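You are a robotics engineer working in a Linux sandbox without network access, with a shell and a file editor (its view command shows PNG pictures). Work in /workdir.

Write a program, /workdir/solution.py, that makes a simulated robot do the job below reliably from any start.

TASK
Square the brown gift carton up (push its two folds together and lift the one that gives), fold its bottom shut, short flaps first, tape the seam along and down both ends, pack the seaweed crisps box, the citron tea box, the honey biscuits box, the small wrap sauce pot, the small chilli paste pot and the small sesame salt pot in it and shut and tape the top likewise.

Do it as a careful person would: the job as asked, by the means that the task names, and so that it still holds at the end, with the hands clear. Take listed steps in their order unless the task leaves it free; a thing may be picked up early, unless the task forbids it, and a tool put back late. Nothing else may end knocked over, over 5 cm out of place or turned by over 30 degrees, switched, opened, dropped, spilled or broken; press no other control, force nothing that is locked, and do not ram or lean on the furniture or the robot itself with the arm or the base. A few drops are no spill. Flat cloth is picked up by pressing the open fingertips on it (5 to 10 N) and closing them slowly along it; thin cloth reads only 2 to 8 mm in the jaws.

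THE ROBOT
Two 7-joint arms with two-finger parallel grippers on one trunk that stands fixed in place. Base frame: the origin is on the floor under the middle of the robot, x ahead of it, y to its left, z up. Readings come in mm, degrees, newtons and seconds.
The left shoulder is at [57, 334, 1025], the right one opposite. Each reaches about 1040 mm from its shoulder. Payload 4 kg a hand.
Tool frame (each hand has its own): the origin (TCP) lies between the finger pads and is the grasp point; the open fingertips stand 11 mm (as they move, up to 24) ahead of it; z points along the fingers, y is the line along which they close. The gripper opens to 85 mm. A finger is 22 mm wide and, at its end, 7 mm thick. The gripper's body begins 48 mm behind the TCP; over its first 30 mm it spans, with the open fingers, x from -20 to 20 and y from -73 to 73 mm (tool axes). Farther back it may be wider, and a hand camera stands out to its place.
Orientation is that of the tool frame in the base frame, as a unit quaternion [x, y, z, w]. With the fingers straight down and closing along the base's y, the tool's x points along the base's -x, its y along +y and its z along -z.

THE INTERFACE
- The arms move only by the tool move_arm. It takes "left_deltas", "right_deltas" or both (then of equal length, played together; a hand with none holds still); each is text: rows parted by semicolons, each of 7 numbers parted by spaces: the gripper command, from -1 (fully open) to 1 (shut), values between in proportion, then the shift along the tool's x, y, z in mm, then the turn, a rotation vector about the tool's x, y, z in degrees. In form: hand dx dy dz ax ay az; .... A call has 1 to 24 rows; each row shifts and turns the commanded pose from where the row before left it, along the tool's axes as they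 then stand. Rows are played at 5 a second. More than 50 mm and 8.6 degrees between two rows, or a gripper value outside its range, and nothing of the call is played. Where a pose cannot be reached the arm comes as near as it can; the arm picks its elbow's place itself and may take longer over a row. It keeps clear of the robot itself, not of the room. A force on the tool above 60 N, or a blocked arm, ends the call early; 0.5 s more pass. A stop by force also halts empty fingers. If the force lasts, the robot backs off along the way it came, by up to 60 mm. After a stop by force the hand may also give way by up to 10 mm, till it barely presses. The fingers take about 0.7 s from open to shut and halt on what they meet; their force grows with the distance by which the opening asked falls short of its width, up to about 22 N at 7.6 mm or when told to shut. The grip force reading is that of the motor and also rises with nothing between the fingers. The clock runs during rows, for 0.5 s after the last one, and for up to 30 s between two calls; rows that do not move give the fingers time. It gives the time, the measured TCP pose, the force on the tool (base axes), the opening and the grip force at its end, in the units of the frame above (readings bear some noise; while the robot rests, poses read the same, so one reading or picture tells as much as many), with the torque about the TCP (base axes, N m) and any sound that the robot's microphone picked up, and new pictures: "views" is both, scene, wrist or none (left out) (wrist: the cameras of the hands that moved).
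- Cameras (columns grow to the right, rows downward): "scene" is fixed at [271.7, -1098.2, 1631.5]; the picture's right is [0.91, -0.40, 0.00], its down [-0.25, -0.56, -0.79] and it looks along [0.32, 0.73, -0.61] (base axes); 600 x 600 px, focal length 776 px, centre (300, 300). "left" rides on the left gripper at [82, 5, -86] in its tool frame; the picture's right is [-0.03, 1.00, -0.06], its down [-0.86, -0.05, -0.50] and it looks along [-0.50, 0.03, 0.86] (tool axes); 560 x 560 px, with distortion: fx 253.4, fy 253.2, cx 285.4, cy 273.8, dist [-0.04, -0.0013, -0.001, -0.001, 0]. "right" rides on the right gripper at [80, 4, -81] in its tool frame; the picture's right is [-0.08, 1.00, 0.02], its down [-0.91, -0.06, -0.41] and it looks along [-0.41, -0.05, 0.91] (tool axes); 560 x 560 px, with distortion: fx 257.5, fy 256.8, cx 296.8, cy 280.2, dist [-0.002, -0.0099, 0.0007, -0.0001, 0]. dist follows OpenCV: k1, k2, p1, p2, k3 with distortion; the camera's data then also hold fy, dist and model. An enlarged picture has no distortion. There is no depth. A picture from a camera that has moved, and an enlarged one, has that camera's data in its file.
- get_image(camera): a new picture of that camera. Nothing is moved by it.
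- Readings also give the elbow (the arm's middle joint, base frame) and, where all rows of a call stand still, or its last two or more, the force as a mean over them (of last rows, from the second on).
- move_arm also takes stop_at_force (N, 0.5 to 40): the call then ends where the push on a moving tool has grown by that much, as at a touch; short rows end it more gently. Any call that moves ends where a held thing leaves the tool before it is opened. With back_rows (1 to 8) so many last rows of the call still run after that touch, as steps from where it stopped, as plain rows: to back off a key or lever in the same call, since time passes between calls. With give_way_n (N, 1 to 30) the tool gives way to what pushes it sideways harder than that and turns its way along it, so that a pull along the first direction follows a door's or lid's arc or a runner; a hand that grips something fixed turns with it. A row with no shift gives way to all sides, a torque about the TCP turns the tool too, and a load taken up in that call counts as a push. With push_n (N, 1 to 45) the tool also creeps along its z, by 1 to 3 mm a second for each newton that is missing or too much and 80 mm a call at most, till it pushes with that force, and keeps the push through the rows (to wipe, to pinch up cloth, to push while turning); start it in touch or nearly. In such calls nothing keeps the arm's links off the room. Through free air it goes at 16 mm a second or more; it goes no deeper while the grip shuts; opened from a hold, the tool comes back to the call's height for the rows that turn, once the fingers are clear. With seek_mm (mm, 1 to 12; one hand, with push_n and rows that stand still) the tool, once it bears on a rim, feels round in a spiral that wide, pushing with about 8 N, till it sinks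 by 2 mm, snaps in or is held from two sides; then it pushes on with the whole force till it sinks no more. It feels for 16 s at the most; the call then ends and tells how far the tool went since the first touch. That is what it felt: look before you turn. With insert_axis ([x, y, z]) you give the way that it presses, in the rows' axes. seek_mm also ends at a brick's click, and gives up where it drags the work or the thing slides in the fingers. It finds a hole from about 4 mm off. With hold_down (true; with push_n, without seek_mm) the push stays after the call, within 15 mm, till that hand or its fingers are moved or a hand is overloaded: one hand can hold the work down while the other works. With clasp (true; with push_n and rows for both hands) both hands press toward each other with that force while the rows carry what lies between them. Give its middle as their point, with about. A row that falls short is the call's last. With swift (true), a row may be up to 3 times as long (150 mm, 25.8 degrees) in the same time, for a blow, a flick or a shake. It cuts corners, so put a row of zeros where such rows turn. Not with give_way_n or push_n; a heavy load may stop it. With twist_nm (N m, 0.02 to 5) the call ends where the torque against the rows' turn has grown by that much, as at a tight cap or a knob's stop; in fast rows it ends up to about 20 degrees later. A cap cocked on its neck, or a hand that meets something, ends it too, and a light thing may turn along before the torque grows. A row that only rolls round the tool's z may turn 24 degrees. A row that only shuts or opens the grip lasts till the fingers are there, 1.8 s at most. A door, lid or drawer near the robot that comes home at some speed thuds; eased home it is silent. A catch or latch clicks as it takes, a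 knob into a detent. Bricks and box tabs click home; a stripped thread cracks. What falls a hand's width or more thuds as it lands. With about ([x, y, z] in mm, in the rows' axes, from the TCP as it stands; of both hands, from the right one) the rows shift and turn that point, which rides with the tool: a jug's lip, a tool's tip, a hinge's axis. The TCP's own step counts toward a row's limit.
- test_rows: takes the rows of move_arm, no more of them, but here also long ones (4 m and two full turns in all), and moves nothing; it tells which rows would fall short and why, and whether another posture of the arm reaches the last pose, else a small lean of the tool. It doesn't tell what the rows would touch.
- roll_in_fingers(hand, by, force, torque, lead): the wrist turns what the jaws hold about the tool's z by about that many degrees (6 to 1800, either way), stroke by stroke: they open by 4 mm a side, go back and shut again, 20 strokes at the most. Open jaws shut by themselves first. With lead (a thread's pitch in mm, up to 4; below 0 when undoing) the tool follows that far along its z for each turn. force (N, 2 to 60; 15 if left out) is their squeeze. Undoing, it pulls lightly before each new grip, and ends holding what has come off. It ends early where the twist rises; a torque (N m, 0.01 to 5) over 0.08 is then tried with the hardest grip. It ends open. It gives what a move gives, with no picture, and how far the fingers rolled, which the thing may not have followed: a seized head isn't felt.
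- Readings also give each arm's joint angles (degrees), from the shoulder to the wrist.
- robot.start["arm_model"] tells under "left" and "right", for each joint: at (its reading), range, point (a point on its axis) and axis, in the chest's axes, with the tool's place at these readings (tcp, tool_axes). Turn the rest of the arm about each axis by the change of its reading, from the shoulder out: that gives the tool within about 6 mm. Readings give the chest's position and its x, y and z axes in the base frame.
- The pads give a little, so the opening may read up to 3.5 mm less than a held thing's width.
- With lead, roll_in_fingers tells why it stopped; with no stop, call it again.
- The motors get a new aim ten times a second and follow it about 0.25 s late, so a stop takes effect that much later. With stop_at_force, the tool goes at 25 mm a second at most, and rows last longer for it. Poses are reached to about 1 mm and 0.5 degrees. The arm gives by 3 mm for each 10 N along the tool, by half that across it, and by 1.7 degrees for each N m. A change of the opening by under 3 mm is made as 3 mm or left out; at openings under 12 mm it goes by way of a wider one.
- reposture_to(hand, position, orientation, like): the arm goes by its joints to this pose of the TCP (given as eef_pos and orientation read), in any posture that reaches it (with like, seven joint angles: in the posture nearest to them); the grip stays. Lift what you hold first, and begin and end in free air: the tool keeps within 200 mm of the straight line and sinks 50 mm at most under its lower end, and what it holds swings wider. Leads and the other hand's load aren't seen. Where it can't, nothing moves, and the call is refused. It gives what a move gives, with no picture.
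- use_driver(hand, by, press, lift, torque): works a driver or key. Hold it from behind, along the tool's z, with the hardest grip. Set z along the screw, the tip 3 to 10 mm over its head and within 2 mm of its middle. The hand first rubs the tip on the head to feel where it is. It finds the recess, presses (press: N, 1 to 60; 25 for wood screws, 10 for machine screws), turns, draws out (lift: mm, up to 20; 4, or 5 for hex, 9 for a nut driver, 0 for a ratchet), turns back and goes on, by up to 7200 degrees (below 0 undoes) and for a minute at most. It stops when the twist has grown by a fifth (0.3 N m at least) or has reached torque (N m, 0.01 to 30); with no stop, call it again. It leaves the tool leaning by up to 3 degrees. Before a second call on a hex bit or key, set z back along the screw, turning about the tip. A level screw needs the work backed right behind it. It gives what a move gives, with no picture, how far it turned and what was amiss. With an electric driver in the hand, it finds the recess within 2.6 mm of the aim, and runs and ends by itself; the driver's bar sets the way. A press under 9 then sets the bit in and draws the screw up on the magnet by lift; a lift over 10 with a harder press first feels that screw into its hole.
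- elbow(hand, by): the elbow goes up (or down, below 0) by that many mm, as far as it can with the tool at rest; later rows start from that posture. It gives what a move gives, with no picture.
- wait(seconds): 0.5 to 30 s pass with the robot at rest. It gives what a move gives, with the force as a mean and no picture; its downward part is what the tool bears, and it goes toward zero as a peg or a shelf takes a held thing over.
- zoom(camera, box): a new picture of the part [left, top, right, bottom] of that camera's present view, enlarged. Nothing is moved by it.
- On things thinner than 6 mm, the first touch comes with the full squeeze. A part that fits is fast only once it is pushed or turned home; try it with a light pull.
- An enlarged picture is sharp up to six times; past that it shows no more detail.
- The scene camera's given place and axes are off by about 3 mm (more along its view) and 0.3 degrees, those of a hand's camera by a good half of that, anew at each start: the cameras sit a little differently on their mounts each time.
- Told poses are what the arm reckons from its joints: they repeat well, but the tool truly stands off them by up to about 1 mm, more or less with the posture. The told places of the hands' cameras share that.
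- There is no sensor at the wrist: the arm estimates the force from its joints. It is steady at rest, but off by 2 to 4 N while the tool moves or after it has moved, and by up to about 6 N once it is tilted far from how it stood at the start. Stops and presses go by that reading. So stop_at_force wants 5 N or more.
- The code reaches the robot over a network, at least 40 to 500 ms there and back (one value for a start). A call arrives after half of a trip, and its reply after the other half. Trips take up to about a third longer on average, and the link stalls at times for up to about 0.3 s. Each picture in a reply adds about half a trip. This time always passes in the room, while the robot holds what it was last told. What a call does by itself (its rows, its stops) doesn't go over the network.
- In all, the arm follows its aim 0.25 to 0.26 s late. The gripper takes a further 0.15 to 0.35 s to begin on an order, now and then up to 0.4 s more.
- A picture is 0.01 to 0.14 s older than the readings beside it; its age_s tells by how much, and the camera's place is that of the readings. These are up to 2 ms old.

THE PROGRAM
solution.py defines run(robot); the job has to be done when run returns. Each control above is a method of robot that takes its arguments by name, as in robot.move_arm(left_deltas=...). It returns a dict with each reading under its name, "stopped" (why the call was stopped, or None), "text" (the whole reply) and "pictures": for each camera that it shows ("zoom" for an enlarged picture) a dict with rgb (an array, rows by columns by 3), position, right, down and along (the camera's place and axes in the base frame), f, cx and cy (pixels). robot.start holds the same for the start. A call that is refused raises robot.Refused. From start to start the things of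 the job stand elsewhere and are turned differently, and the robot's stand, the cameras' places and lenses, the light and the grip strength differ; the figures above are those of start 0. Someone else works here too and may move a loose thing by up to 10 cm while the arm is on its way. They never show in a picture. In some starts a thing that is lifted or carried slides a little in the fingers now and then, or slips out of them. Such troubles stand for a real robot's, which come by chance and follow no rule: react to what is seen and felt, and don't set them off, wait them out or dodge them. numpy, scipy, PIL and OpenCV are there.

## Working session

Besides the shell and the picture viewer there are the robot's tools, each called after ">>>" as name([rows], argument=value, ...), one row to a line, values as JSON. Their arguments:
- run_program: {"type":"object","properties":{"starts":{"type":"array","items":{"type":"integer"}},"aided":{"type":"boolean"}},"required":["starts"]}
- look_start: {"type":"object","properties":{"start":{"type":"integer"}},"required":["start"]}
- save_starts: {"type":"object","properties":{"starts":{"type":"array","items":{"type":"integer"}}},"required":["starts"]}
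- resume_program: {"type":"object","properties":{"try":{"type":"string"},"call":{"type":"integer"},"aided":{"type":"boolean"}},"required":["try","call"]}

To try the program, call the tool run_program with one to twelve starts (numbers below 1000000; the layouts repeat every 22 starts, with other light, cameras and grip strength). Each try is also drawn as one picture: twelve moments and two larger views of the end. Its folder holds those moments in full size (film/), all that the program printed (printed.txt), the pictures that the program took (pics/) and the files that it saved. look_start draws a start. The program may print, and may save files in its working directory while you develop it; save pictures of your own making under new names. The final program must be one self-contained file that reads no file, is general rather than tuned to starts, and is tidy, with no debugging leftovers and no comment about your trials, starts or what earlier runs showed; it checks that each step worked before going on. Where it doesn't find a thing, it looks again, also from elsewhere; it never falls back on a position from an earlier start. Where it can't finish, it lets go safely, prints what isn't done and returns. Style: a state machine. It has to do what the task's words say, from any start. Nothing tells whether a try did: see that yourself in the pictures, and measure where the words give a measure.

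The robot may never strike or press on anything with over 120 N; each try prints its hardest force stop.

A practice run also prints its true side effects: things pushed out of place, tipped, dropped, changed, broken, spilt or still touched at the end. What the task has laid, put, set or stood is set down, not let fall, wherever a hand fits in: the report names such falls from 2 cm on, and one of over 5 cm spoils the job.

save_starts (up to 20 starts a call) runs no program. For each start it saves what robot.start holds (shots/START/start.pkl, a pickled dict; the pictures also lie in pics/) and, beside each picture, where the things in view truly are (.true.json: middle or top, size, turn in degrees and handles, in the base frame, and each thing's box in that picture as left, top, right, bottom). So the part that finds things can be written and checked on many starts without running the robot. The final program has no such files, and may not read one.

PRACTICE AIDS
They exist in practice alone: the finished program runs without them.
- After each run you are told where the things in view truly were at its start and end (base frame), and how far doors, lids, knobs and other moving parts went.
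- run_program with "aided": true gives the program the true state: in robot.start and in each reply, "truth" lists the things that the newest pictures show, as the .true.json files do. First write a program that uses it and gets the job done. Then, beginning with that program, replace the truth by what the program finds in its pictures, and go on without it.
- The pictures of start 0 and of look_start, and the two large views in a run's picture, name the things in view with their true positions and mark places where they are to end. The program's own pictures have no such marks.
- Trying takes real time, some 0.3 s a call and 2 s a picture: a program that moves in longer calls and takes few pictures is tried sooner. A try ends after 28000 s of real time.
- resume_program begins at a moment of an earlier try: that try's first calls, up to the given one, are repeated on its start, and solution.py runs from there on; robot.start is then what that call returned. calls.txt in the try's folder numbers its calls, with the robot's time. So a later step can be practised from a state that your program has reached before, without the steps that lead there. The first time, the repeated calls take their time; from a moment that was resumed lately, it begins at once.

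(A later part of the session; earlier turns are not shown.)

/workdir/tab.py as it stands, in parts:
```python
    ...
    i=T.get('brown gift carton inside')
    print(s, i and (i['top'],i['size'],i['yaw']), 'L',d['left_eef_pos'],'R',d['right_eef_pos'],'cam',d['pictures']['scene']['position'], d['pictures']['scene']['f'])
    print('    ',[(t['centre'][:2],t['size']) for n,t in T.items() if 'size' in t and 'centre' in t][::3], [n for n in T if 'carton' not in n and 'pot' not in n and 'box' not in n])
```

>>> run_program(starts=[12], aided=true)

```text
start 12: the program ran to its end; ended at 1 s after 6 calls; force stops 0; side effects: none; picture: runs/003_start12/film.png
truly, at the start (base frame, mm): brown gift carton middle [654.0, -175.0, 739.0], turned -71.0 degrees; seaweed crisps box middle [630.0, 192.0, 759.0], turned 29.0 degrees; brown gift carton inside top [617.0, -188.0, 820.0], turned -71.0 degrees; citron tea box middle [643.0, 108.0, 759.0], turned -21.0 degrees; honey biscuits box middle [646.0, 34.0, 759.0], turned -4.0 degrees; small wrap sauce pot middle [554.0, 78.0, 759.0], turned -7.0 degrees; small chilli paste pot middle [536.0, 157.0, 759.0], turned 1.0 degrees; small sesame salt pot middle [564.0, 9.0, 759.0], turned 171.0 degrees; brown gift carton left bottom flap middle [568.0, -179.0, 745.0], turned to 0.0 degrees (shut 90.0, open 0.0); brown gift carton front bottom flap middle [573.0, -204.0, 739.0], turned to 0.0 degrees (shut 90.0, open 0.0); brown gift carton back bottom flap middle [625.0, -355.0, 748.0], turned to 0.0 degrees (shut 90.0, open 0.0); brown gift carton left wall middle [646.0, -152.0, 745.0], turned to 2.0 degrees (shut 90.0, open 0.0); brown gift carton back wall middle [707.0, -326.0, 748.0],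 turned to 178.0 degrees (shut 90.0, open 0.0); goods tray middle [600.0, 101.0, 743.0], turned -171.0 degrees; brown gift carton left top flap middle [724.0, -125.0, 745.0], turned to 0.0 degrees (shut 90.0, open 0.0); brown gift carton front top flap middle [736.0, -147.0, 739.0], turned to 0.0 degrees (shut 90.0, open 0.0)
truly, at the end (base frame, mm): brown gift carton middle [654.0, -175.0, 739.0], turned -71.0 degrees; seaweed crisps box middle [630.0, 192.0, 759.0], turned 29.0 degrees; brown gift carton inside top [617.0, -188.0, 820.0], turned -71.0 degrees; citron tea box middle [643.0, 108.0, 759.0], turned -21.0 degrees; honey biscuits box middle [646.0, 34.0, 759.0], turned -4.0 degrees; small wrap sauce pot middle [554.0, 78.0, 759.0], turned -7.0 degrees; small chilli paste pot middle [536.0, 157.0, 759.0], turned 1.0 degrees; small sesame salt pot middle [564.0, 9.0, 759.0], turned 171.0 degrees; brown gift carton left bottom flap middle [568.0, -179.0, 745.0], turned to 0.0 degrees (shut 90.0, open 0.0); brown gift carton front bottom flap middle [573.0, -204.0, 739.0], turned to 0.0 degrees (shut 90.0, open 0.0); brown gift carton back bottom flap middle [625.0, -355.0, 748.0], turned to 0.0 degrees (shut 90.0, open 0.0); brown gift carton left wall middle [646.0, -152.0, 745.0], turned to 2.0 degrees (shut 90.0, open 0.0); brown gift carton back wall middle [707.0, -326.0, 748.0], turned to 178.0 degrees (shut 90.0, open 0.0); goods tray middle [600.0, 101.0, 743.0], turned -171.0 degrees; brown gift carton left top flap middle [724.0, -125.0, 745.0], turned to 0.0 degrees (shut 90.0, open 0.0); brown gift carton front top flap middle [736.0, -147.0, 739.0], turned to 0.0 degrees (shut 90.0, open 0.0)
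truly, parts that move: brown gift carton left bottom flap turns from 90 (shut) to 0 (open) degrees: 0 at the start, 0 to 0 on the way, 0 at the end; brown gift carton front bottom flap turns from 90 (shut) to 0 (open) degrees: 0 at the start, 0 to 0 on the way, 0 at the end; brown gift carton back bottom flap turns from 90 (shut) to 0 (open) degrees: 0 at the start, 0 to 0 on the way, 0 at the end; brown gift carton left wall turns from 90 (shut) to 0 (open) degrees: 2 at the start, 2 to 2 on the way, 2 at the end; brown gift carton back wall turns from 90 (shut) to 0 (open) degrees: 178 at the start, 178 to 178 on the way, 178 at the end; brown gift carton left top flap turns from 90 (shut) to 0 (open) degrees: 0 at the start, 0 to 0 on the way, 0 at the end; brown gift carton front top flap turns from 90 (shut) to 0 (open) degrees: 0 at the start, 0 to 0 on the way, 0 at the end
vot': [741.0, -426.0, 746.0], 'now': 178.0, 'shut_open': [90.0, 0.0]}
{'name': 'goods tray', 'centre': [600.0, 101.0, 743.0], 'size': [180.0, 250.0, 12.0], 'yaw': -171.0, 'tilt': 0, 'foot_top_z': [737.0, 749.0]}
{'name': 'brown gift carton left top flap', 'centre': [724.0, -125.0, 745.0], 'handles': [[754.0, -114.0, 745.0]], 'moves': 'turns', 'axis': [-0.33, 0.94, -0.03], 'pivot': [685.0, -138.0, 745.0], 'now': 0.0, 'shut_open': [90.0, 0.0]}
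{'name': 'brown gift carton front top flap', 'centre': [736.0, -147.0, 739.0], 'handles': [[766.0, -137.0, 739.0]], 'moves': 'turns', 'axis': [0.33, -0.94, 0.0], 'pivot': [697.0, -160.0, 739.0], 'now': 0.0, 'shut_open': [90.0, 0.0]}
2.00 times; it has an f, cx and cy of its own
{'position': array([ 237.9,  263.6, 1615.2]), 'right': array([-0.709 , -0.7052,  0.    ]), 'down': array([-0.5748,  0.5778, -0.5794]), 'along': array([ 0.4086, -0.4108, -0.8151]), 'f': 1321.2, 'cx': 560.0, 'cy': 600.0, 'age_s': 0.038, 'rgb': (600, 600, 3)}
4.00 times; it has an f, cx and cy of its own
{'position': array([ 237.9,  263.6, 1615.2]), 'right': array([-0.709 , -0.7052,  0.    ]), 'down': array([-0.5748,  0.5778, -0.5794]), 'along': array([ 0.4086, -0.4108, -0.8151]), 'f': 2642.4, 'cx': 1080.0, 'cy': 960.0, 'age_s': 0.028, 'rgb': (600, 600, 3)}
4.00 times; it has an f, cx and cy of its own
{'position': array([ 237.9,  263.6, 1615.2]), 'right': array([-0.709 , -0.7052,  0.    ]), 'down': array([-0.5748,  0.5778, -0.5794]), 'along': array([ 0.4086, -0.4108, -0.8151]), 'f': 2642.4, 'cx': 640.0, 'cy': 1200.0, 'age_s': 0.029, 'rgb': (600, 600, 3)}
4.29 times; it has an f, cx and cy of its own
{'position': array([ 237.9,  263.6, 1615.2]), 'right': array([-0.709 , -0.7052,  0.    ]), 'down': array([-0.5748,  0.5778, -0.5794]), 'along': array([ 0.4086, -0.4108, -0.8151]), 'f': 2831.2, 'cx': 900.0, 'cy': 685.7, 'age_s': 0.019, 'rgb': (600, 600, 3)}
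4.29 times; it has an f, cx and cy of its own
{'position': array([ 237.9,  263.6, 1615.2]), 'right': array([-0.709 , -0.7052,  0.    ]), 'down': array([-0.5748,  0.5778, -0.5794]), 'along': array([ 0.4086, -0.4108, -0.8151]), 'f': 2831.2, 'cx': 514.3, 'cy': 985.7, 'age_s': 0.029, 'rgb': (600, 600, 3)}
5.00 times; it has an f, cx and cy of its own
{'position': array([ 237.9,  263.6, 1615.2]), 'right': array([-0.709 , -0.7052,  0.    ]), 'down': array([-0.5748,  0.5778, -0.5794]), 'along': array([ 0.4086, -0.4108, -0.8151]), 'f': 3303.0, 'cx': -200.0, 'cy': 1100.0, 'age_s': 0.03, 'rgb': (600, 600, 3)}
```

```bash
cd /workdir && ls -R runs/003_start12 && head -3 runs/003_start12/printed.txt && cat runs/003_start12/calls.txt && cat > mont.py <<'E'
import sys
from PIL import Image
out=sys.argv[1]; cols=int(sys.argv[2]); sz=int(sys.argv[3]); fs=sys.argv[4:]
rows=(len(fs)+cols-1)//cols
W=Image.new('RGB',(cols*sz,rows*sz))
for i,f in enumerate(fs):
    im=Image.open(f).convert('RGB'); k=sz/max(im.size)
    W.paste(im.resize((int(im.size[0]*k),int(im.size[1]*k)),Image.LANCZOS),((i%cols)*sz,(i//cols)*sz))
W.save(out)
E
python3 mont.py v/a.png 3 560 runs/003_start12/pics/*zoom*.png
```

```text
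runs/003_start12:
calls.txt
film
film.png
pics
printed.txt
solution.py

runs/003_start12/film:
00_0s.png
01_0s.png
02_0s.png
03_0s.png
04_0s.png
05_0s.png
06_1s.png
07_1s.png
08_1s.png
09_1s.png
10_1s.png
11_1s.png

runs/003_start12/pics:
000_left.json
000_left.png
000_right.json
000_right.png
000_scene.json
000_scene.png
001_zoom.json
001_zoom.png
002_zoom.json
002_zoom.png
003_zoom.json
003_zoom.png
004_zoom.json
004_zoom.png
005_zoom.json
005_zoom.png
006_zoom.json
006_zoom.png
/workdir/runs/003_start12
{'name': 'brown gift carton', 'centre': [654.0, -175.0, 739.0], 'size': [210.0, 91.0, 4.0], 'yaw': -71.0, 'tilt': 0, 'foot_top_z': [737.0, 740.0]}
{'name': 'seaweed crisps box', 'centre': [630.0, 192.0, 759.0], 'size': [72.0, 46.0, 36.0], 'yaw': 29.0, 'tilt': 0, 'foot_top_z': [741.0, 777.0]}
1 0.1 s zoom
2 0.1 s zoom
3 0.2 s zoom
4 0.3 s zoom
5 0.5 s zoom
6 0.6 s zoom
```

View /workdir/v/a.png

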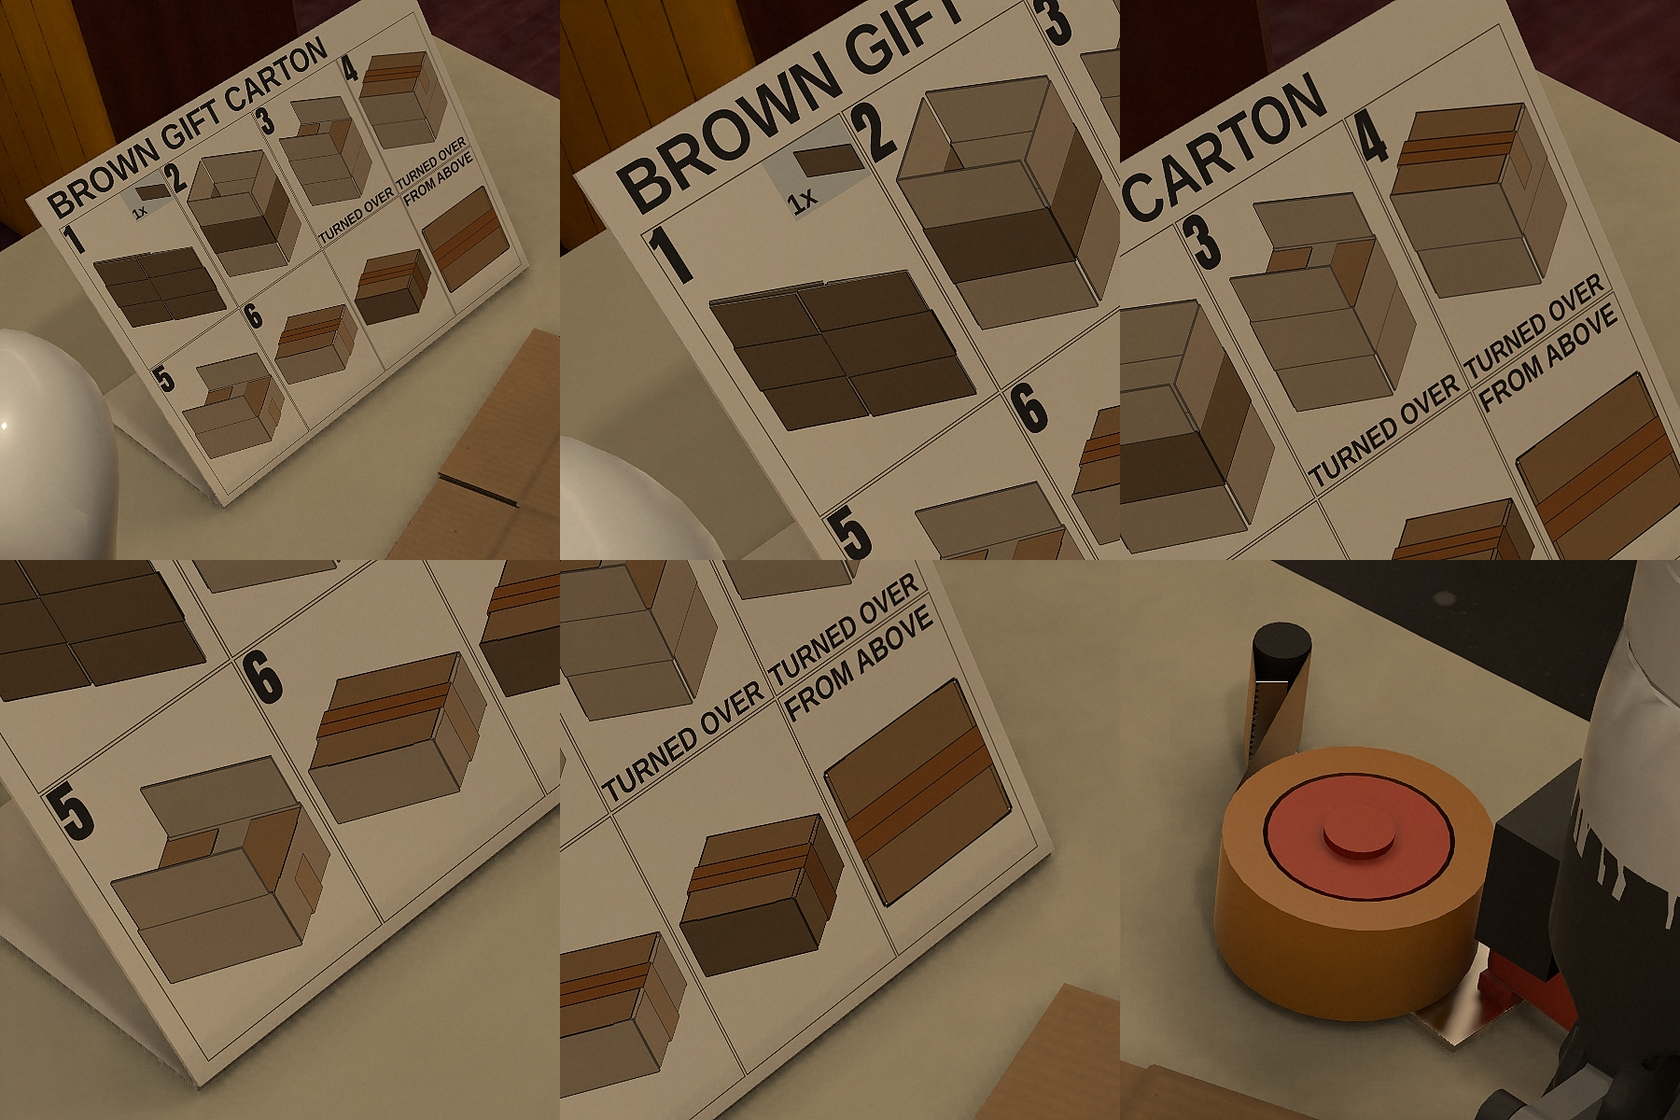

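```bash
cd /workdir && cat > lib.py <<'E'
import numpy as np, cv2, pickle
from scipy.spatial.transform import Rotation as Rot
np.set_printoptions(precision=1, suppress=True, linewidth=200)
def unit(v):
    v=np.asarray(v,float); return v/np.linalg.norm(v)
def rot(axis,deg): return Rot.from_rotvec(unit(axis)*np.radians(deg)).as_matrix()
def Rz(d): return rot([0,0,1],d)
DOWN=np.diag([-1.,1,-1])
def frame(z,y=None,x=None):
    z=unit(z)
    if y is not None:
        y=unit(np.asarray(y,float)-np.dot(y,z)*z); x=np.cross(y,z)
    else:
        x=unit(np.asarray(x,float)-np.dot(x,z)*z); y=np.cross(z,x)
    return np.column_stack([x,y,z])
def gcmd(w): return float(np.clip(1-2*w/85.,-1,1))
class Bot:
    def __init__(s,robot):
        s.r=robot; s.last=robot.start; s.T={}; s.take(robot.start)
        s.grip={h:(gcmd(s.last[h+'_width']) if s.last[h+'_gripper_force']<10 else 1.) for h in('left','right')}
    def take(s,r):
        if 'left_eef_pos' in r or 'right_eef_pos' in r: s.last={**s.last,**r}
        for t in r.get('truth',[]) or []: s.T[t['name'].replace('brown gift ','')]=t
        return r
    def pos(s,h): return np.array(s.last[h+'_eef_pos'],float)
    def R(s,h): return Rot.from_quat(s.last[h+'_orientation']).as_matrix()
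    def F(s,h): return np.array(s.last[h+'_wrist_force'],float)
    def q(s,h): return np.array(s.last[h+'_joint angles'],float)
    def dense(s,h,wps,step,turn):
        out=[]; p,R=s.pos(h),s.R(h)
        for w in wps:
            p1=np.asarray(w[0],float) if w[0] is not None else p; R1=w[1] if w[1] is not None else R
            rv=Rot.from_matrix(R.T@R1).as_rotvec()
            n=max(1,int(np.ceil(max(np.linalg.norm(p1-p)/step,np.degrees(np.linalg.norm(rv))/turn))))
            for i in range(1,n+1): out.append((p+(p1-p)*i/n,R@Rot.from_rotvec(rv*i/n).as_matrix()))
            p,R=p1,R1
        return out
    def path(s,step=40,turn=8,hold=0,views=None,**kw):
        P={h:s.dense(h,kw.pop(h),step,turn) for h in('left','right') if h in kw}
        n=max(len(v) for v in P.values())+hold
        for h in P: P[h]+= [P[h][-1]]*(n-len(P[h]))
        for a in range(0,n,24):
            args=dict(kw)
            for h in P:
                p,R=s.pos(h),s.R(h); rows=[]
                for p1,R1 in P[h][a:a+24]:
                    d=R.T@(p1-p); rv=np.degrees(Rot.from_matrix(R.T@R1).as_rotvec())
                    if np.linalg.norm(d)>49.5: d*=49.5/np.linalg.norm(d)
                    if np.linalg.norm(rv)>8.55: rv*=8.55/np.linalg.norm(rv)
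                    rows.append('%.3f '%s.grip[h]+' '.join('%.3f'%v for v in(*d,*rv)))
                    p=p+R@d; R=R@Rot.from_rotvec(np.radians(rv)).as_matrix()
                args[h+'_deltas']=';'.join(rows)
            if views and a+24>=n: args['views']=views
            r=s.take(s.r.move_arm(**args))
            if r['stopped']: print('STOPPED',r['stopped']); return r
        for h in P:
            e=np.linalg.norm(s.pos(h)-P[h][-1][0])
            if e>6: print('  SHORT',h,round(e,1),s.q(h))
        return r
    def go(s,h,p=None,R=None,**kw): return s.path(**{h:[(p,R)]},**kw)
    def jaw(s,h,w,**kw):
        s.grip[h]=gcmd(w); return s.take(s.r.move_arm(**{h+'_deltas':'%.3f 0 0 0 0 0 0'%s.grip[h]},**kw))
    def repo(s,h,p,R,like=None):
        a=dict(hand=h,position=[float(v) for v in p],orientation=[float(v) for v in Rot.from_matrix(R).as_quat()])
        if like is not None: a['like']=[float(v) for v in like]
        return s.take(s.r.reposture_to(**a))
    def img(s,c): return s.take(s.r.get_image(camera=c))['pictures'][c]
    def zoom(s,c,box): return s.take(s.r.zoom(camera=c,box=[int(v) for v in box]))['pictures']['zoom']
    def st(s,h,tag=''):
        print(tag,h[0].upper(),'t=%.0f'%s.last['time'],'p',s.pos(h),'F',s.F(h),'T',s.last[h+'_wrist_torque'],'w',s.last[h+'_width'],'q',np.round(s.q(h)).astype(int))
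    def angles(s,tag=''):
        print(tag,{k.replace('carton ','').replace(' flap','').replace('bottom','b').replace('top','t'):v['now'] for k,v in sorted(s.T.items()) if 'now' in v}, {k:s.T['carton'][k] for k in('centre','yaw','tilt')} if 'carton' in s.T else '')
    def shot(s,c,half=150,cam='scene'):
        if cam=='scene':
            if not hasattr(s,'sc'): s.sc=s.r.start['pictures'].get('scene') if s.r.start.get('pictures') else None
            if s.sc is None: s.sc=s.img('scene')
            pic=s.sc
        else: pic=s.img(cam)
        u=project(pic,[c])[0]; k=pic['f']*half/np.dot(np.asarray(c)-pic['position'],pic['along']); N=pic['rgb'].shape[0]
        k=min(k,N/2); u=np.clip(u,k,N-k)
        return s.zoom(cam,[u[0]-k,u[1]-k,u[0]+k,u[1]+k])
def project(pic,P):
    d=np.asarray(P,float)-pic['position']; z=d@pic['along']; x=d@pic['right']/z; y=d@pic['down']/z
    if pic.get('dist') is not None:
        k1,k2,p1,p2,k3=pic['dist']; r2=x*x+y*y; k=1+k1*r2+k2*r2**2+k3*r2**3
        x,y=x*k+2*p1*x*y+p2*(r2+2*x*x),y*k+p1*(r2+2*y*y)+2*p2*x*y
    return np.stack([pic['f']*x+pic['cx'],pic.get('fy',pic['f'])*y+pic['cy']],-1)
def rays(pic,uv):
    uv=np.asarray(uv,float).reshape(-1,2)
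    K=np.array([[pic['f'],0,pic['cx']],[0,pic.get('fy',pic['f']),pic['cy']],[0,0,1]])
    n=cv2.undistortPoints(uv[:,None],K,np.array(pic.get('dist') if pic.get('dist') is not None else [0]*5,float))[:,0]
    return n[:,:1]*np.array(pic['right'])+n[:,1:]*np.array(pic['down'])+np.array(pic['along'])
def onplane(pic,uv,z):
    d=rays(pic,uv); return np.array(pic['position'])+d*((z-pic['position'][2])/d[:,2:])
def load(f):
    import json
    from PIL import Image
    p=json.load(open(f[:-4]+'.json')); p={k:(np.array(v) if isinstance(v,list) else v) for k,v in p.items()}
    p['rgb']=np.array(Image.open(f).convert('RGB')); return p
E
python3 - <<'E'
import json
for s in range(22):
  for c in ['scene','right','left']:
    for t in json.load(open(f'/workdir/shots/{s}/pics/000_{c}.true.json'))['things']:
        if 'gun' in t['name']: print(s,c,t)
E
cat > solution.py <<'E'
import sys; sys.path.insert(0,'/workdir')
from lib import *
def run(robot):
    b=Bot(robot)
    g=np.array([607,-634,763.]); 
    R=Rz(-37)@rot([0,1,0],25)@DOWN
    pic=robot.start['pictures']['right']; Rc=b.R('right').T@np.column_stack([pic['right'],pic['down'],pic['along']]); pc=b.R('right').T@(pic['position']-b.pos('right'))
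    def look(eye,tgt,dn,half):
        Rw=frame(np.array(tgt)-eye,y=dn); Rt=Rw@Rc.T; U,_,V=np.linalg.svd(Rt); Rt=U@V
        r=b.go('right',np.array(eye)-Rt@pc,Rt); print(r['text']); b.shot(tgt,half,'right')
    ax=Rz(-37)@[1,0,0]; ay=Rz(-37)@[0,1,0]
    look(g+[0,0,330],g,[1,0,0],190)
    nose=g+ax*125
    look(nose+[0,0,200],nose,[1,0,0],70)
    look(nose-ay*130+[0,0,190],nose,ay,70)
    look(nose+ay*130+[0,0,190],nose,-ay,70)
    look(g-ay*200+[0,0,200],g,ay,180)
    print(b.T['red tape gun'])
E
```

```text
1 scene {'name': 'red tape gun', 'centre': [607.0, -634.0, 763.0], 'size': [307.0, 125.0, 58.0], 'yaw': -37.0, 'tilt': 0, 'foot_top_z': [734.0, 792.0], 'handles': [[522.0, -592.0, 763.0]], 'box': [376, 158, 478, 268]}
1 right {'name': 'red tape gun', 'centre': [607.0, -634.0, 763.0], 'size': [307.0, 125.0, 58.0], 'yaw': -37.0, 'tilt': 0, 'foot_top_z': [734.0, 792.0], 'handles': [[522.0, -592.0, 763.0]], 'box': [92, 137, 205, 324]}
1 left {'name': 'red tape gun', 'centre': [607.0, -634.0, 763.0], 'size': [307.0, 125.0, 58.0], 'yaw': -37.0, 'tilt': 0, 'foot_top_z': [734.0, 792.0], 'handles': [[522.0, -592.0, 763.0]]}
```

>>> run_program(starts=[1], aided=true)

```text
start 1: the program ran to its end; ended at 16 s after 15 calls; force stops 0; side effects: none; picture: runs/004_start1/film.png
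truly, at the start (base frame, mm): brown gift carton middle [568.0, -277.0, 736.0], turned -86.0 degrees; seaweed crisps box middle [611.0, -18.0, 756.0], turned 73.0 degrees; brown gift carton inside top [528.0, -280.0, 818.0], turned -86.0 degrees; citron tea box middle [684.0, -15.0, 756.0], turned -86.0 degrees; honey biscuits box middle [761.0, -20.0, 756.0], turned 72.0 degrees; small wrap sauce pot middle [761.0, -110.0, 756.0], turned 91.0 degrees; small chilli paste pot middle [693.0, -95.0, 756.0], turned -102.0 degrees; small sesame salt pot middle [612.0, -99.0, 756.0], turned 130.0 degrees; brown gift carton back wall middle [578.0, -437.0, 745.0], turned to 178.0 degrees (shut 90.0, open 0.0); brown gift carton back bottom flap middle [492.0, -443.0, 745.0], turned to 0.0 degrees (shut 90.0, open 0.0); brown gift carton back top flap middle [665.0, -431.0, 745.0], turned to 0.0 degrees (shut 90.0, open 0.0); red tape gun middle [607.0, -634.0, 763.0], turned -37.0 degrees; brown gift carton front bottom flap middle [482.0, -283.0, 736.0], turned to 0.0 degrees (shut 90.0, open 0.0); brown gift carton left wall middle [566.0, -252.0, 743.0], turned to 2.0 degrees (shut 90.0, open 0.0); brown gift carton front top flap middle [654.0, -272.0, 736.0], turned to 0.0 degrees (shut 90.0, open 0.0); brown gift carton left bottom flap middle [484.0, -258.0, 743.0], turned to 0.0 degrees (shut 90.0, open 0.0)
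truly, at the end (base frame, mm): brown gift carton middle [568.0, -277.0, 736.0], turned -86.0 degrees; seaweed crisps box middle [611.0, -18.0, 756.0], turned 73.0 degrees; brown gift carton inside top [528.0, -280.0, 818.0], turned -86.0 degrees; citron tea box middle [684.0, -15.0, 756.0], turned -86.0 degrees; honey biscuits box middle [761.0, -20.0, 756.0], turned 72.0 degrees; small wrap sauce pot middle [761.0, -110.0, 756.0], turned 91.0 degrees; small chilli paste pot middle [693.0, -95.0, 756.0], turned -102.0 degrees; small sesame salt pot middle [612.0, -99.0, 756.0], turned 130.0 degrees; red tape gun middle [607.0, -634.0, 763.0], turned -37.0 degrees; brown gift carton right bottom flap middle [498.0, -467.0, 739.0], turned to -0.0 degrees (shut 90.0, open 0.0); brown gift carton right wall middle [580.0, -462.0, 739.0], turned to 2.0 degrees (shut 90.0, open 0.0); brown gift carton back bottom flap middle [492.0, -443.0, 745.0], turned to 0.0 degrees (shut 90.0, open 0.0); brown gift carton back wall middle [578.0, -437.0, 745.0], turned to 178.0 degrees (shut 90.0, open 0.0); brown gift carton right top flap middle [662.0, -457.0, 739.0], turned to -0.0 degrees (shut 90.0, open 0.0); brown gift carton back top flap middle [665.0, -431.0, 745.0], turned to 0.0 degrees (shut 90.0, open 0.0); goods tray middle [685.0, -59.0, 740.0], turned -89.0 degrees
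truly, parts that move: brown gift carton back wall turns from 90 (shut) to 0 (open) degrees: 178 at the start, 178 to 178 on the way, 178 at the end; brown gift carton back bottom flap turns from 90 (shut) to 0 (open) degrees: 0 at the start, 0 to 0 on the way, 0 at the end; brown gift carton back top flap turns from 90 (shut) to 0 (open) degrees: 0 at the start, 0 to 0 on the way, 0 at the end; brown gift carton front bottom flap turns from 90 (shut) to 0 (open) degrees: 0 at the start, 0 to 0 on the way, 0 at the end; brown gift carton left wall turns from 90 (shut) to 0 (open) degrees: 2 at the start, 2 to 2 on the way, 2 at the end; brown gift carton front top flap turns from 90 (shut) to 0 (open) degrees: 0 at the start, 0 to 0 on the way, 0 at the end; brown gift carton left bottom flap turns from 90 (shut) to 0 (open) degrees: 0 at the start, 0 to 0 on the way, 0 at the end; brown gift carton right wall turns from 90 (shut) to 0 (open) degrees: 2 at the start, 2 to 2 on the way, 2 at the end
, -0.007]
right_wrist_force: [-0.3, -0.6, -1.0]
right_wrist_torque: [0.23, 0.04, -0.01]
right_width: 85.1
right_gripper_force: 0.0
right_joint angles: [-32.6, 74.3, 0.7, 2.9, -1.3, 105.1, -99.9]
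right_elbow: [398.1, -553.0, 1138.1]
right hand out of reach, approached as far as the arm can: row 7 (row 7: joint 4 at its end (1 is at the shoulder); short by 19.0 mm and 5.0 degrees)
right joints allow a turn about the tool's z of: [70.0, -270.0]
chest position: [-0.1, -0.1, 1024.8]
chest axes: [[1.0, 0.0, 0.0], [0.0, 1.0, 0.0], [0.0, 0.0, 1.0]]
  SHORT right 74.4 [ -30.4   75.2   27.2    1.2  -27.3  103.1 -151.4]
time: 12.2
left_eef_pos: [529.4, 124.6, 1007.2]
left_orientation: [0.0, 1.0, 0.0, 0.001]
left_wrist_force: [0.4, -1.0, -1.4]
left_wrist_torque: [0.14, 0.21, -0.03]
left_width: 85.1
left_gripper_force: 0.0
left_joint angles: [3.3, 34.1, -36.5, 73.4, 19.9, 78.8, 141.2]
left_elbow: [291.9, 322.9, 1376.0]
right_eef_pos: [677.9, -693.4, 891.4]
right_orientation: [0.02, 1.0, 0.0, 0.006]
right_wrist_force: [0.3, 0.1, 0.3]
right_wrist_torque: [0.08, -0.07, -0.03]
right_width: 85.1
right_gripper_force: 0.1
right_joint angles: [-30.4, 75.2, 27.2, 1.2, -27.3, 103.1, -151.4]
right_elbow: [409.1, -540.9, 1129.0]
right hand out of reach, approached as far as the arm can: row 7 (row 7: joint 4 at its end (1 is at the shoulder); short by 4.0 mm and 4.0 degrees)
right joints allow a turn about the tool's z of: [20.0, -320.0]
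chest position: [-0.1, -0.1, 1024.8]
chest axes: [[1.0, 0.0, 0.0], [0.0, 1.0, 0.0], [0.0, 0.0, 1.0]]
time: 15.5
left_eef_pos: [529.3, 124.7, 1007.2]
left_orientation: [0.001, 1.0, 0.0, 0.001]
left_wrist_force: [0.4, -1.6, -0.6]
left_wrist_torque: [0.12, 0.19, -0.03]
left_width: 85.1
left_gripper_force: 0.1
left_joint angles: [3.3, 34.0, -36.5, 73.4, 19.9, 78.7, 141.2]
left_elbow: [291.9, 322.9, 1376.0]
right_eef_pos: [529.5, -714.4, 905.8]
right_orientation: [-0.491, 0.86, 0.061, 0.121]
right_wrist_force: [-0.2, 0.9, 0.5]
right_wrist_torque: [0.1, 0.0, 0.1]
right_width: 85.1
right_gripper_force: 0.1
right_joint angles: [-43.9, 49.6, 7.5, 57.7, -21.1, 78.1, -66.2]
right_elbow: [287.9, -557.0, 1297.2]
right joints allow a turn about the tool's z of: [120.0, -270.0]
chest position: [-0.1, -0.1, 1024.8]
chest axes: [[1.0, -0.0001, 0.0], [0.0001, 1.0, 0.0], [0.0, 0.0, 1.0]]
{'name': 'red tape gun', 'centre': [607.0, -634.0, 763.0], 'size': [307.0, 125.0, 58.0], 'yaw': -37.0, 'tilt': 0, 'foot_top_z': [734.0, 792.0], 'handles': [[522.0, -592.0, 763.0]]}
```

```bash
cd /workdir && python3 mont.py v/a.png 3 600 runs/004_start1/pics/*zoom*.png
```

```text
(no output)
```

View /workdir/v/a.png

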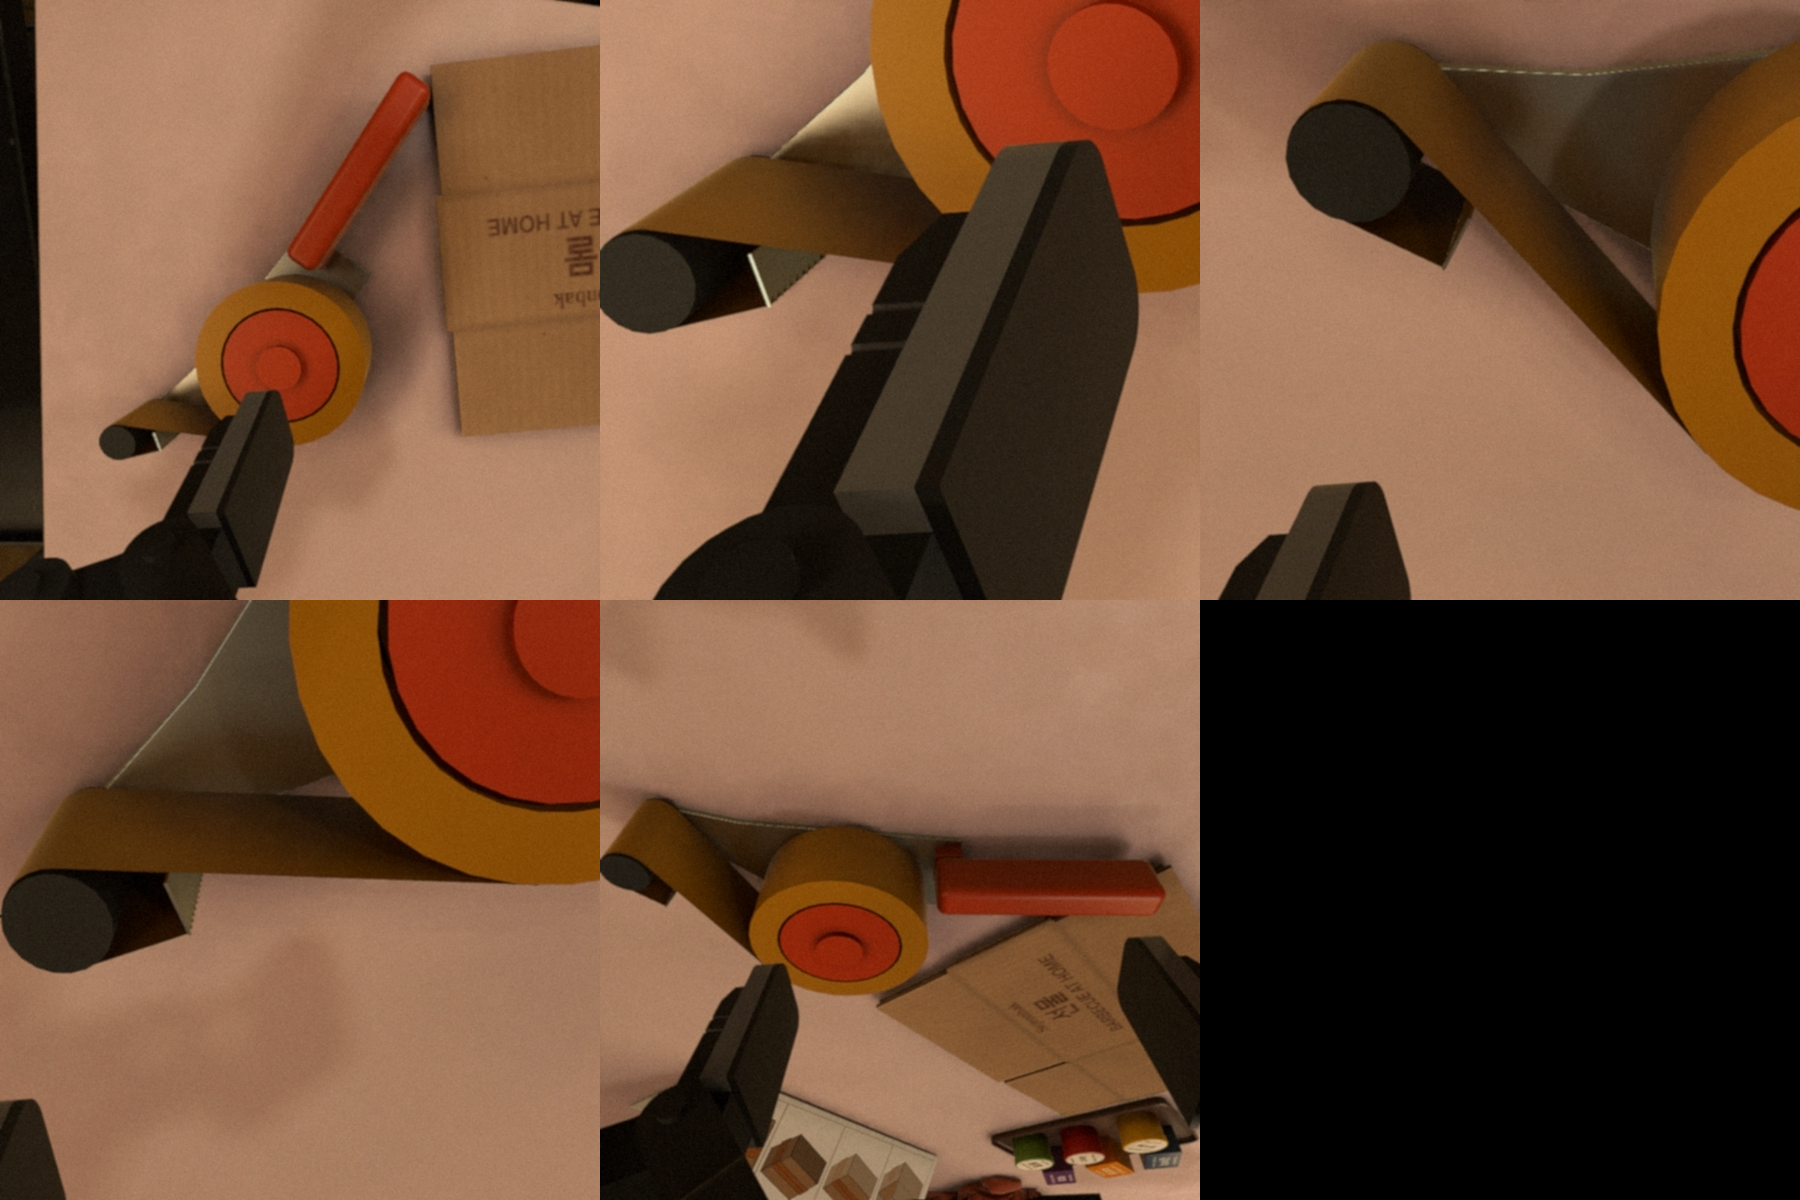

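View /workdir/runs/004_start1/film.png

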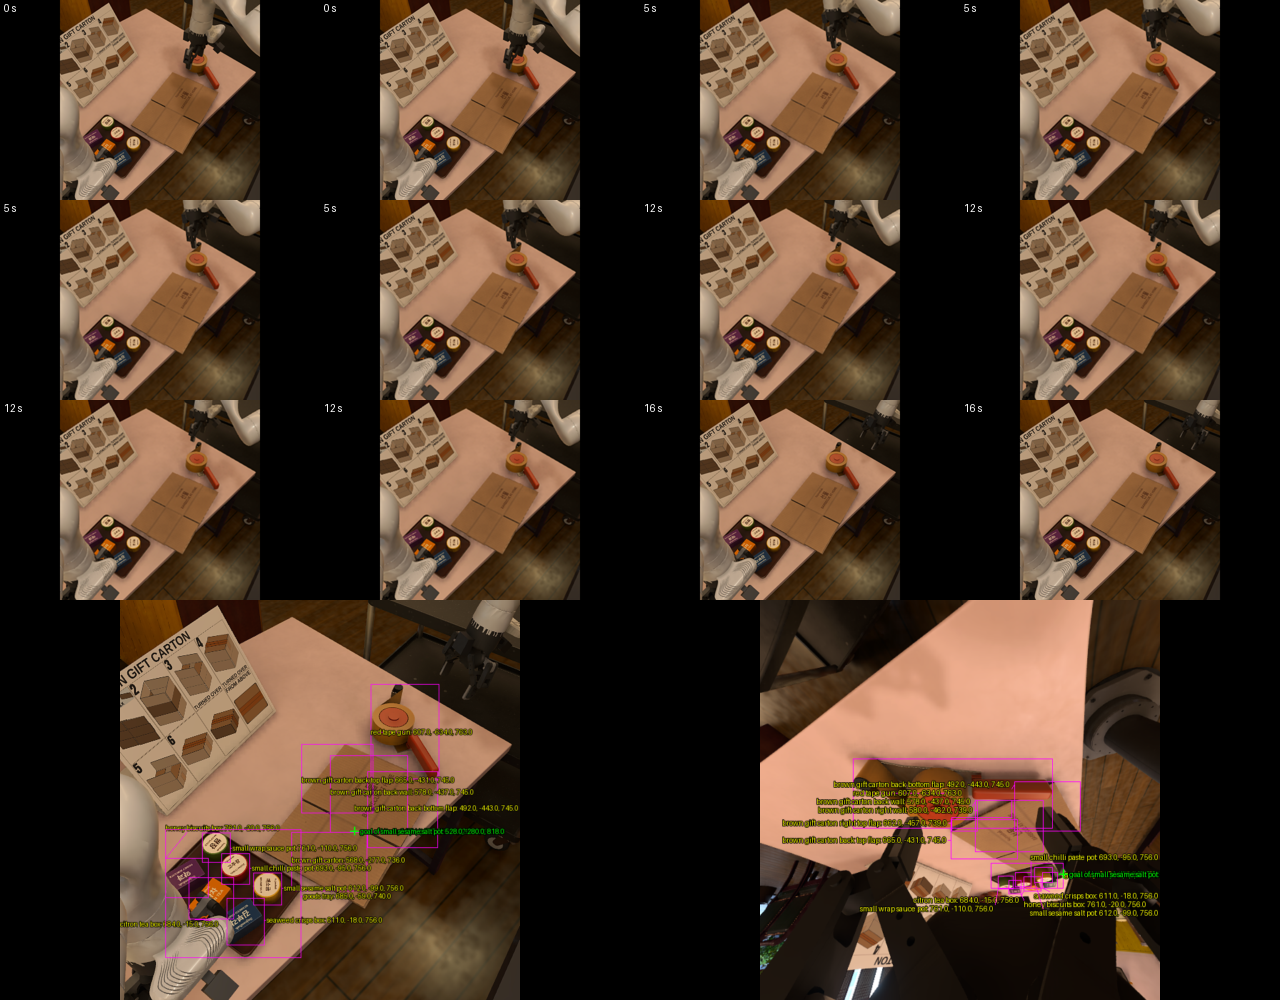

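```bash
cd /workdir && cat >> lib.py <<'E'
def ortho(pic,o,ex,ey,W,H,s=2.,grid=0):
    u,v=np.meshgrid((np.arange(int(W*s))+.5)/s-W/2,H/2-(np.arange(int(H*s))+.5)/s)
    P=np.asarray(o,float)+u[...,None]*np.asarray(ex,float)+v[...,None]*np.asarray(ey,float)
    m=(project(pic,P)-.5).astype(np.float32)
    im=cv2.remap(pic['rgb'],m[...,0],m[...,1],cv2.INTER_CUBIC)
    if grid:
        ov=im.copy()
        for a in range(-int(W/2/grid)*grid,int(W/2)+1,grid):
            x=int((a+W/2)*s); cv2.line(ov,(x,0),(x,im.shape[0]),(0,255,255),1); cv2.putText(im,str(a),(x+2,12),0,.4,(255,255,255)); cv2.putText(ov,str(a),(x+2,12),0,.4,(255,255,255))
        for a in range(-int(H/2/grid)*grid,int(H/2)+1,grid):
            y=int((H/2-a)*s); cv2.line(ov,(0,y),(im.shape[1],y),(0,255,255),1); cv2.putText(im,str(a),(2,y-2),0,.4,(255,255,255)); cv2.putText(ov,str(a),(2,y-2),0,.4,(255,255,255))
        im=cv2.addWeighted(im,.7,ov,.3,0)
    return im
def save(f,im):
    from PIL import Image
    Image.fromarray(np.ascontiguousarray(im).astype(np.uint8)).save(f)
E
python3 - <<'E'
import sys; sys.path.insert(0,'/workdir')
from lib import *
import glob
fs=sorted(glob.glob('/workdir/runs/004_start1/pics/*zoom.png'))
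ax=Rz(-37)@[1,0,0]; ay=Rz(-37)@[0,1,0]
a=ortho(load(fs[0]),[607,-634,788],ax,ay,340,160,3,20)
b=ortho(load(fs[0]),[607,-634,776],ax,ay,340,160,3,20)
o=np.array([607,-634,788])+ax*120
c=np.hstack([ortho(load(fs[i]),o,ax,ay,85,120,4,10) for i in (1,2,3)])
save('/workdir/v/a.png',np.vstack([a,b,c]))
E
```

```text
(no output)
```

View /workdir/v/a.png

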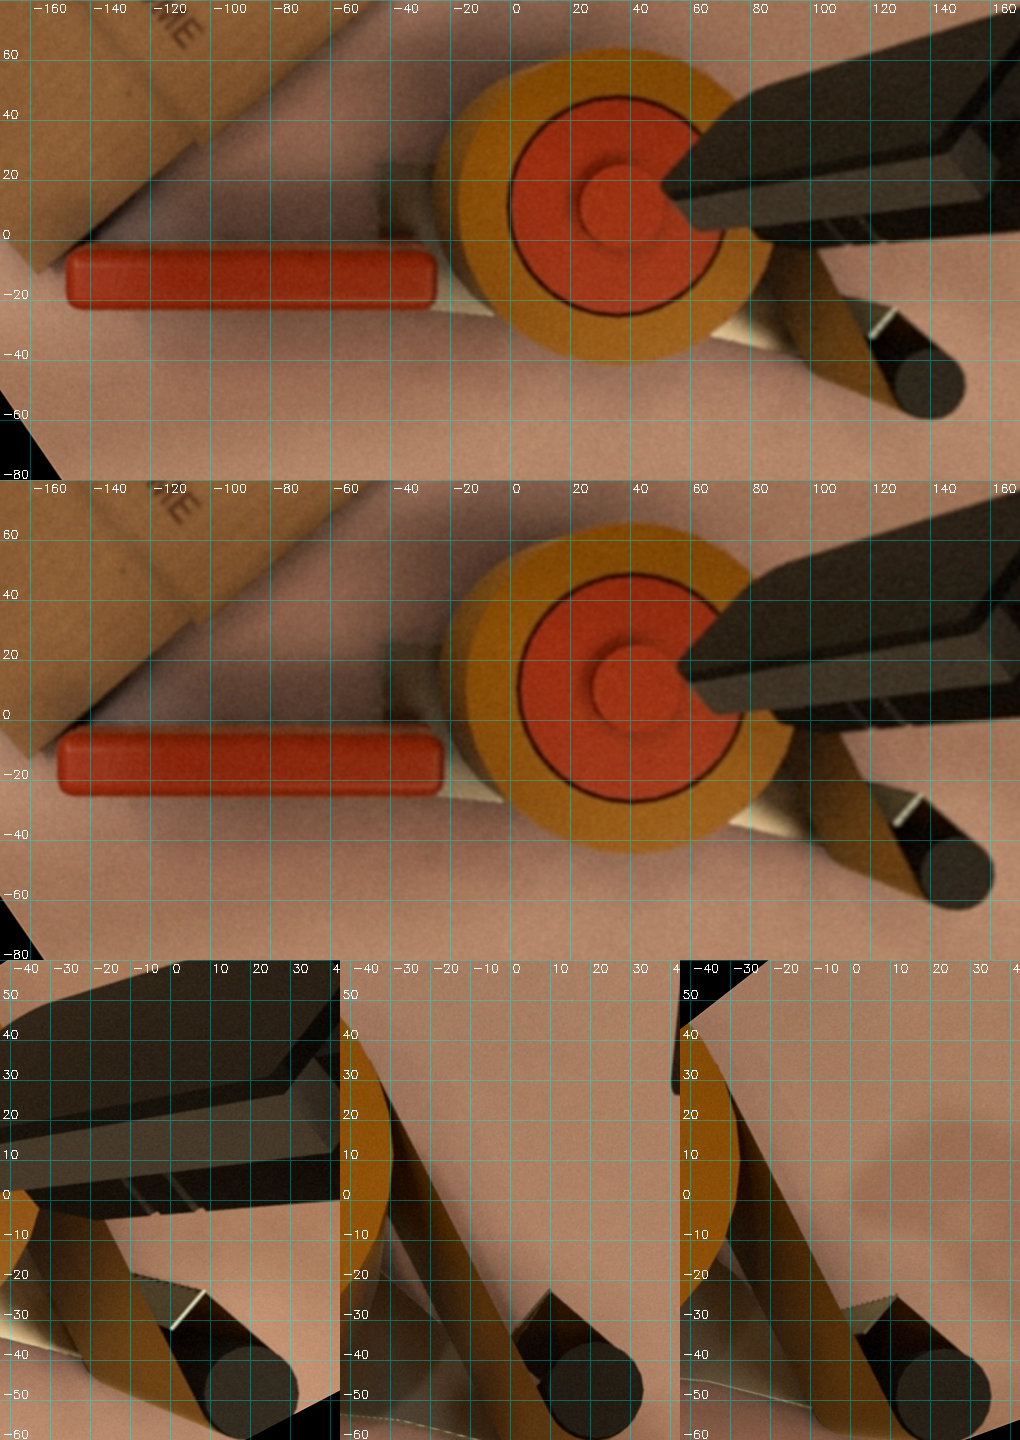

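```bash
cd /workdir && python3 - <<'E'
import sys; sys.path.insert(0,'/workdir')
from lib import *
ims=[]
for s in range(22):
    d=pickle.load(open(f'/workdir/shots/{s}/start.pkl','rb'))
    im=ortho(d['pictures']['scene'],[700,-100,737],[0,-1,0],[1,0,0],1500,800,.33,0)
    def px(x,y): return (int((-100-y+750)*.33),int((1100-x)*.33))
    for x in range(400,1100,200): cv2.line(im,px(x,650),px(x,-850),(0,160,160),1)
    for y in range(-800,700,200): cv2.line(im,px(300,y),px(1100,y),(0,255,255) if y==0 else (0,160,160),1)
    for y in (334,-334): cv2.circle(im,px(57,y),int(730*.33),(255,255,255),1)
    cv2.putText(im,str(s),(5,250),0,.8,(255,255,0),2)
    ims.append(im)
ims+= [ims[0]*0]*2
save('/workdir/v/a.png',np.vstack([np.hstack(ims[i:i+4]) for i in range(0,24,4)]))
E
```

```text
(no output)
```

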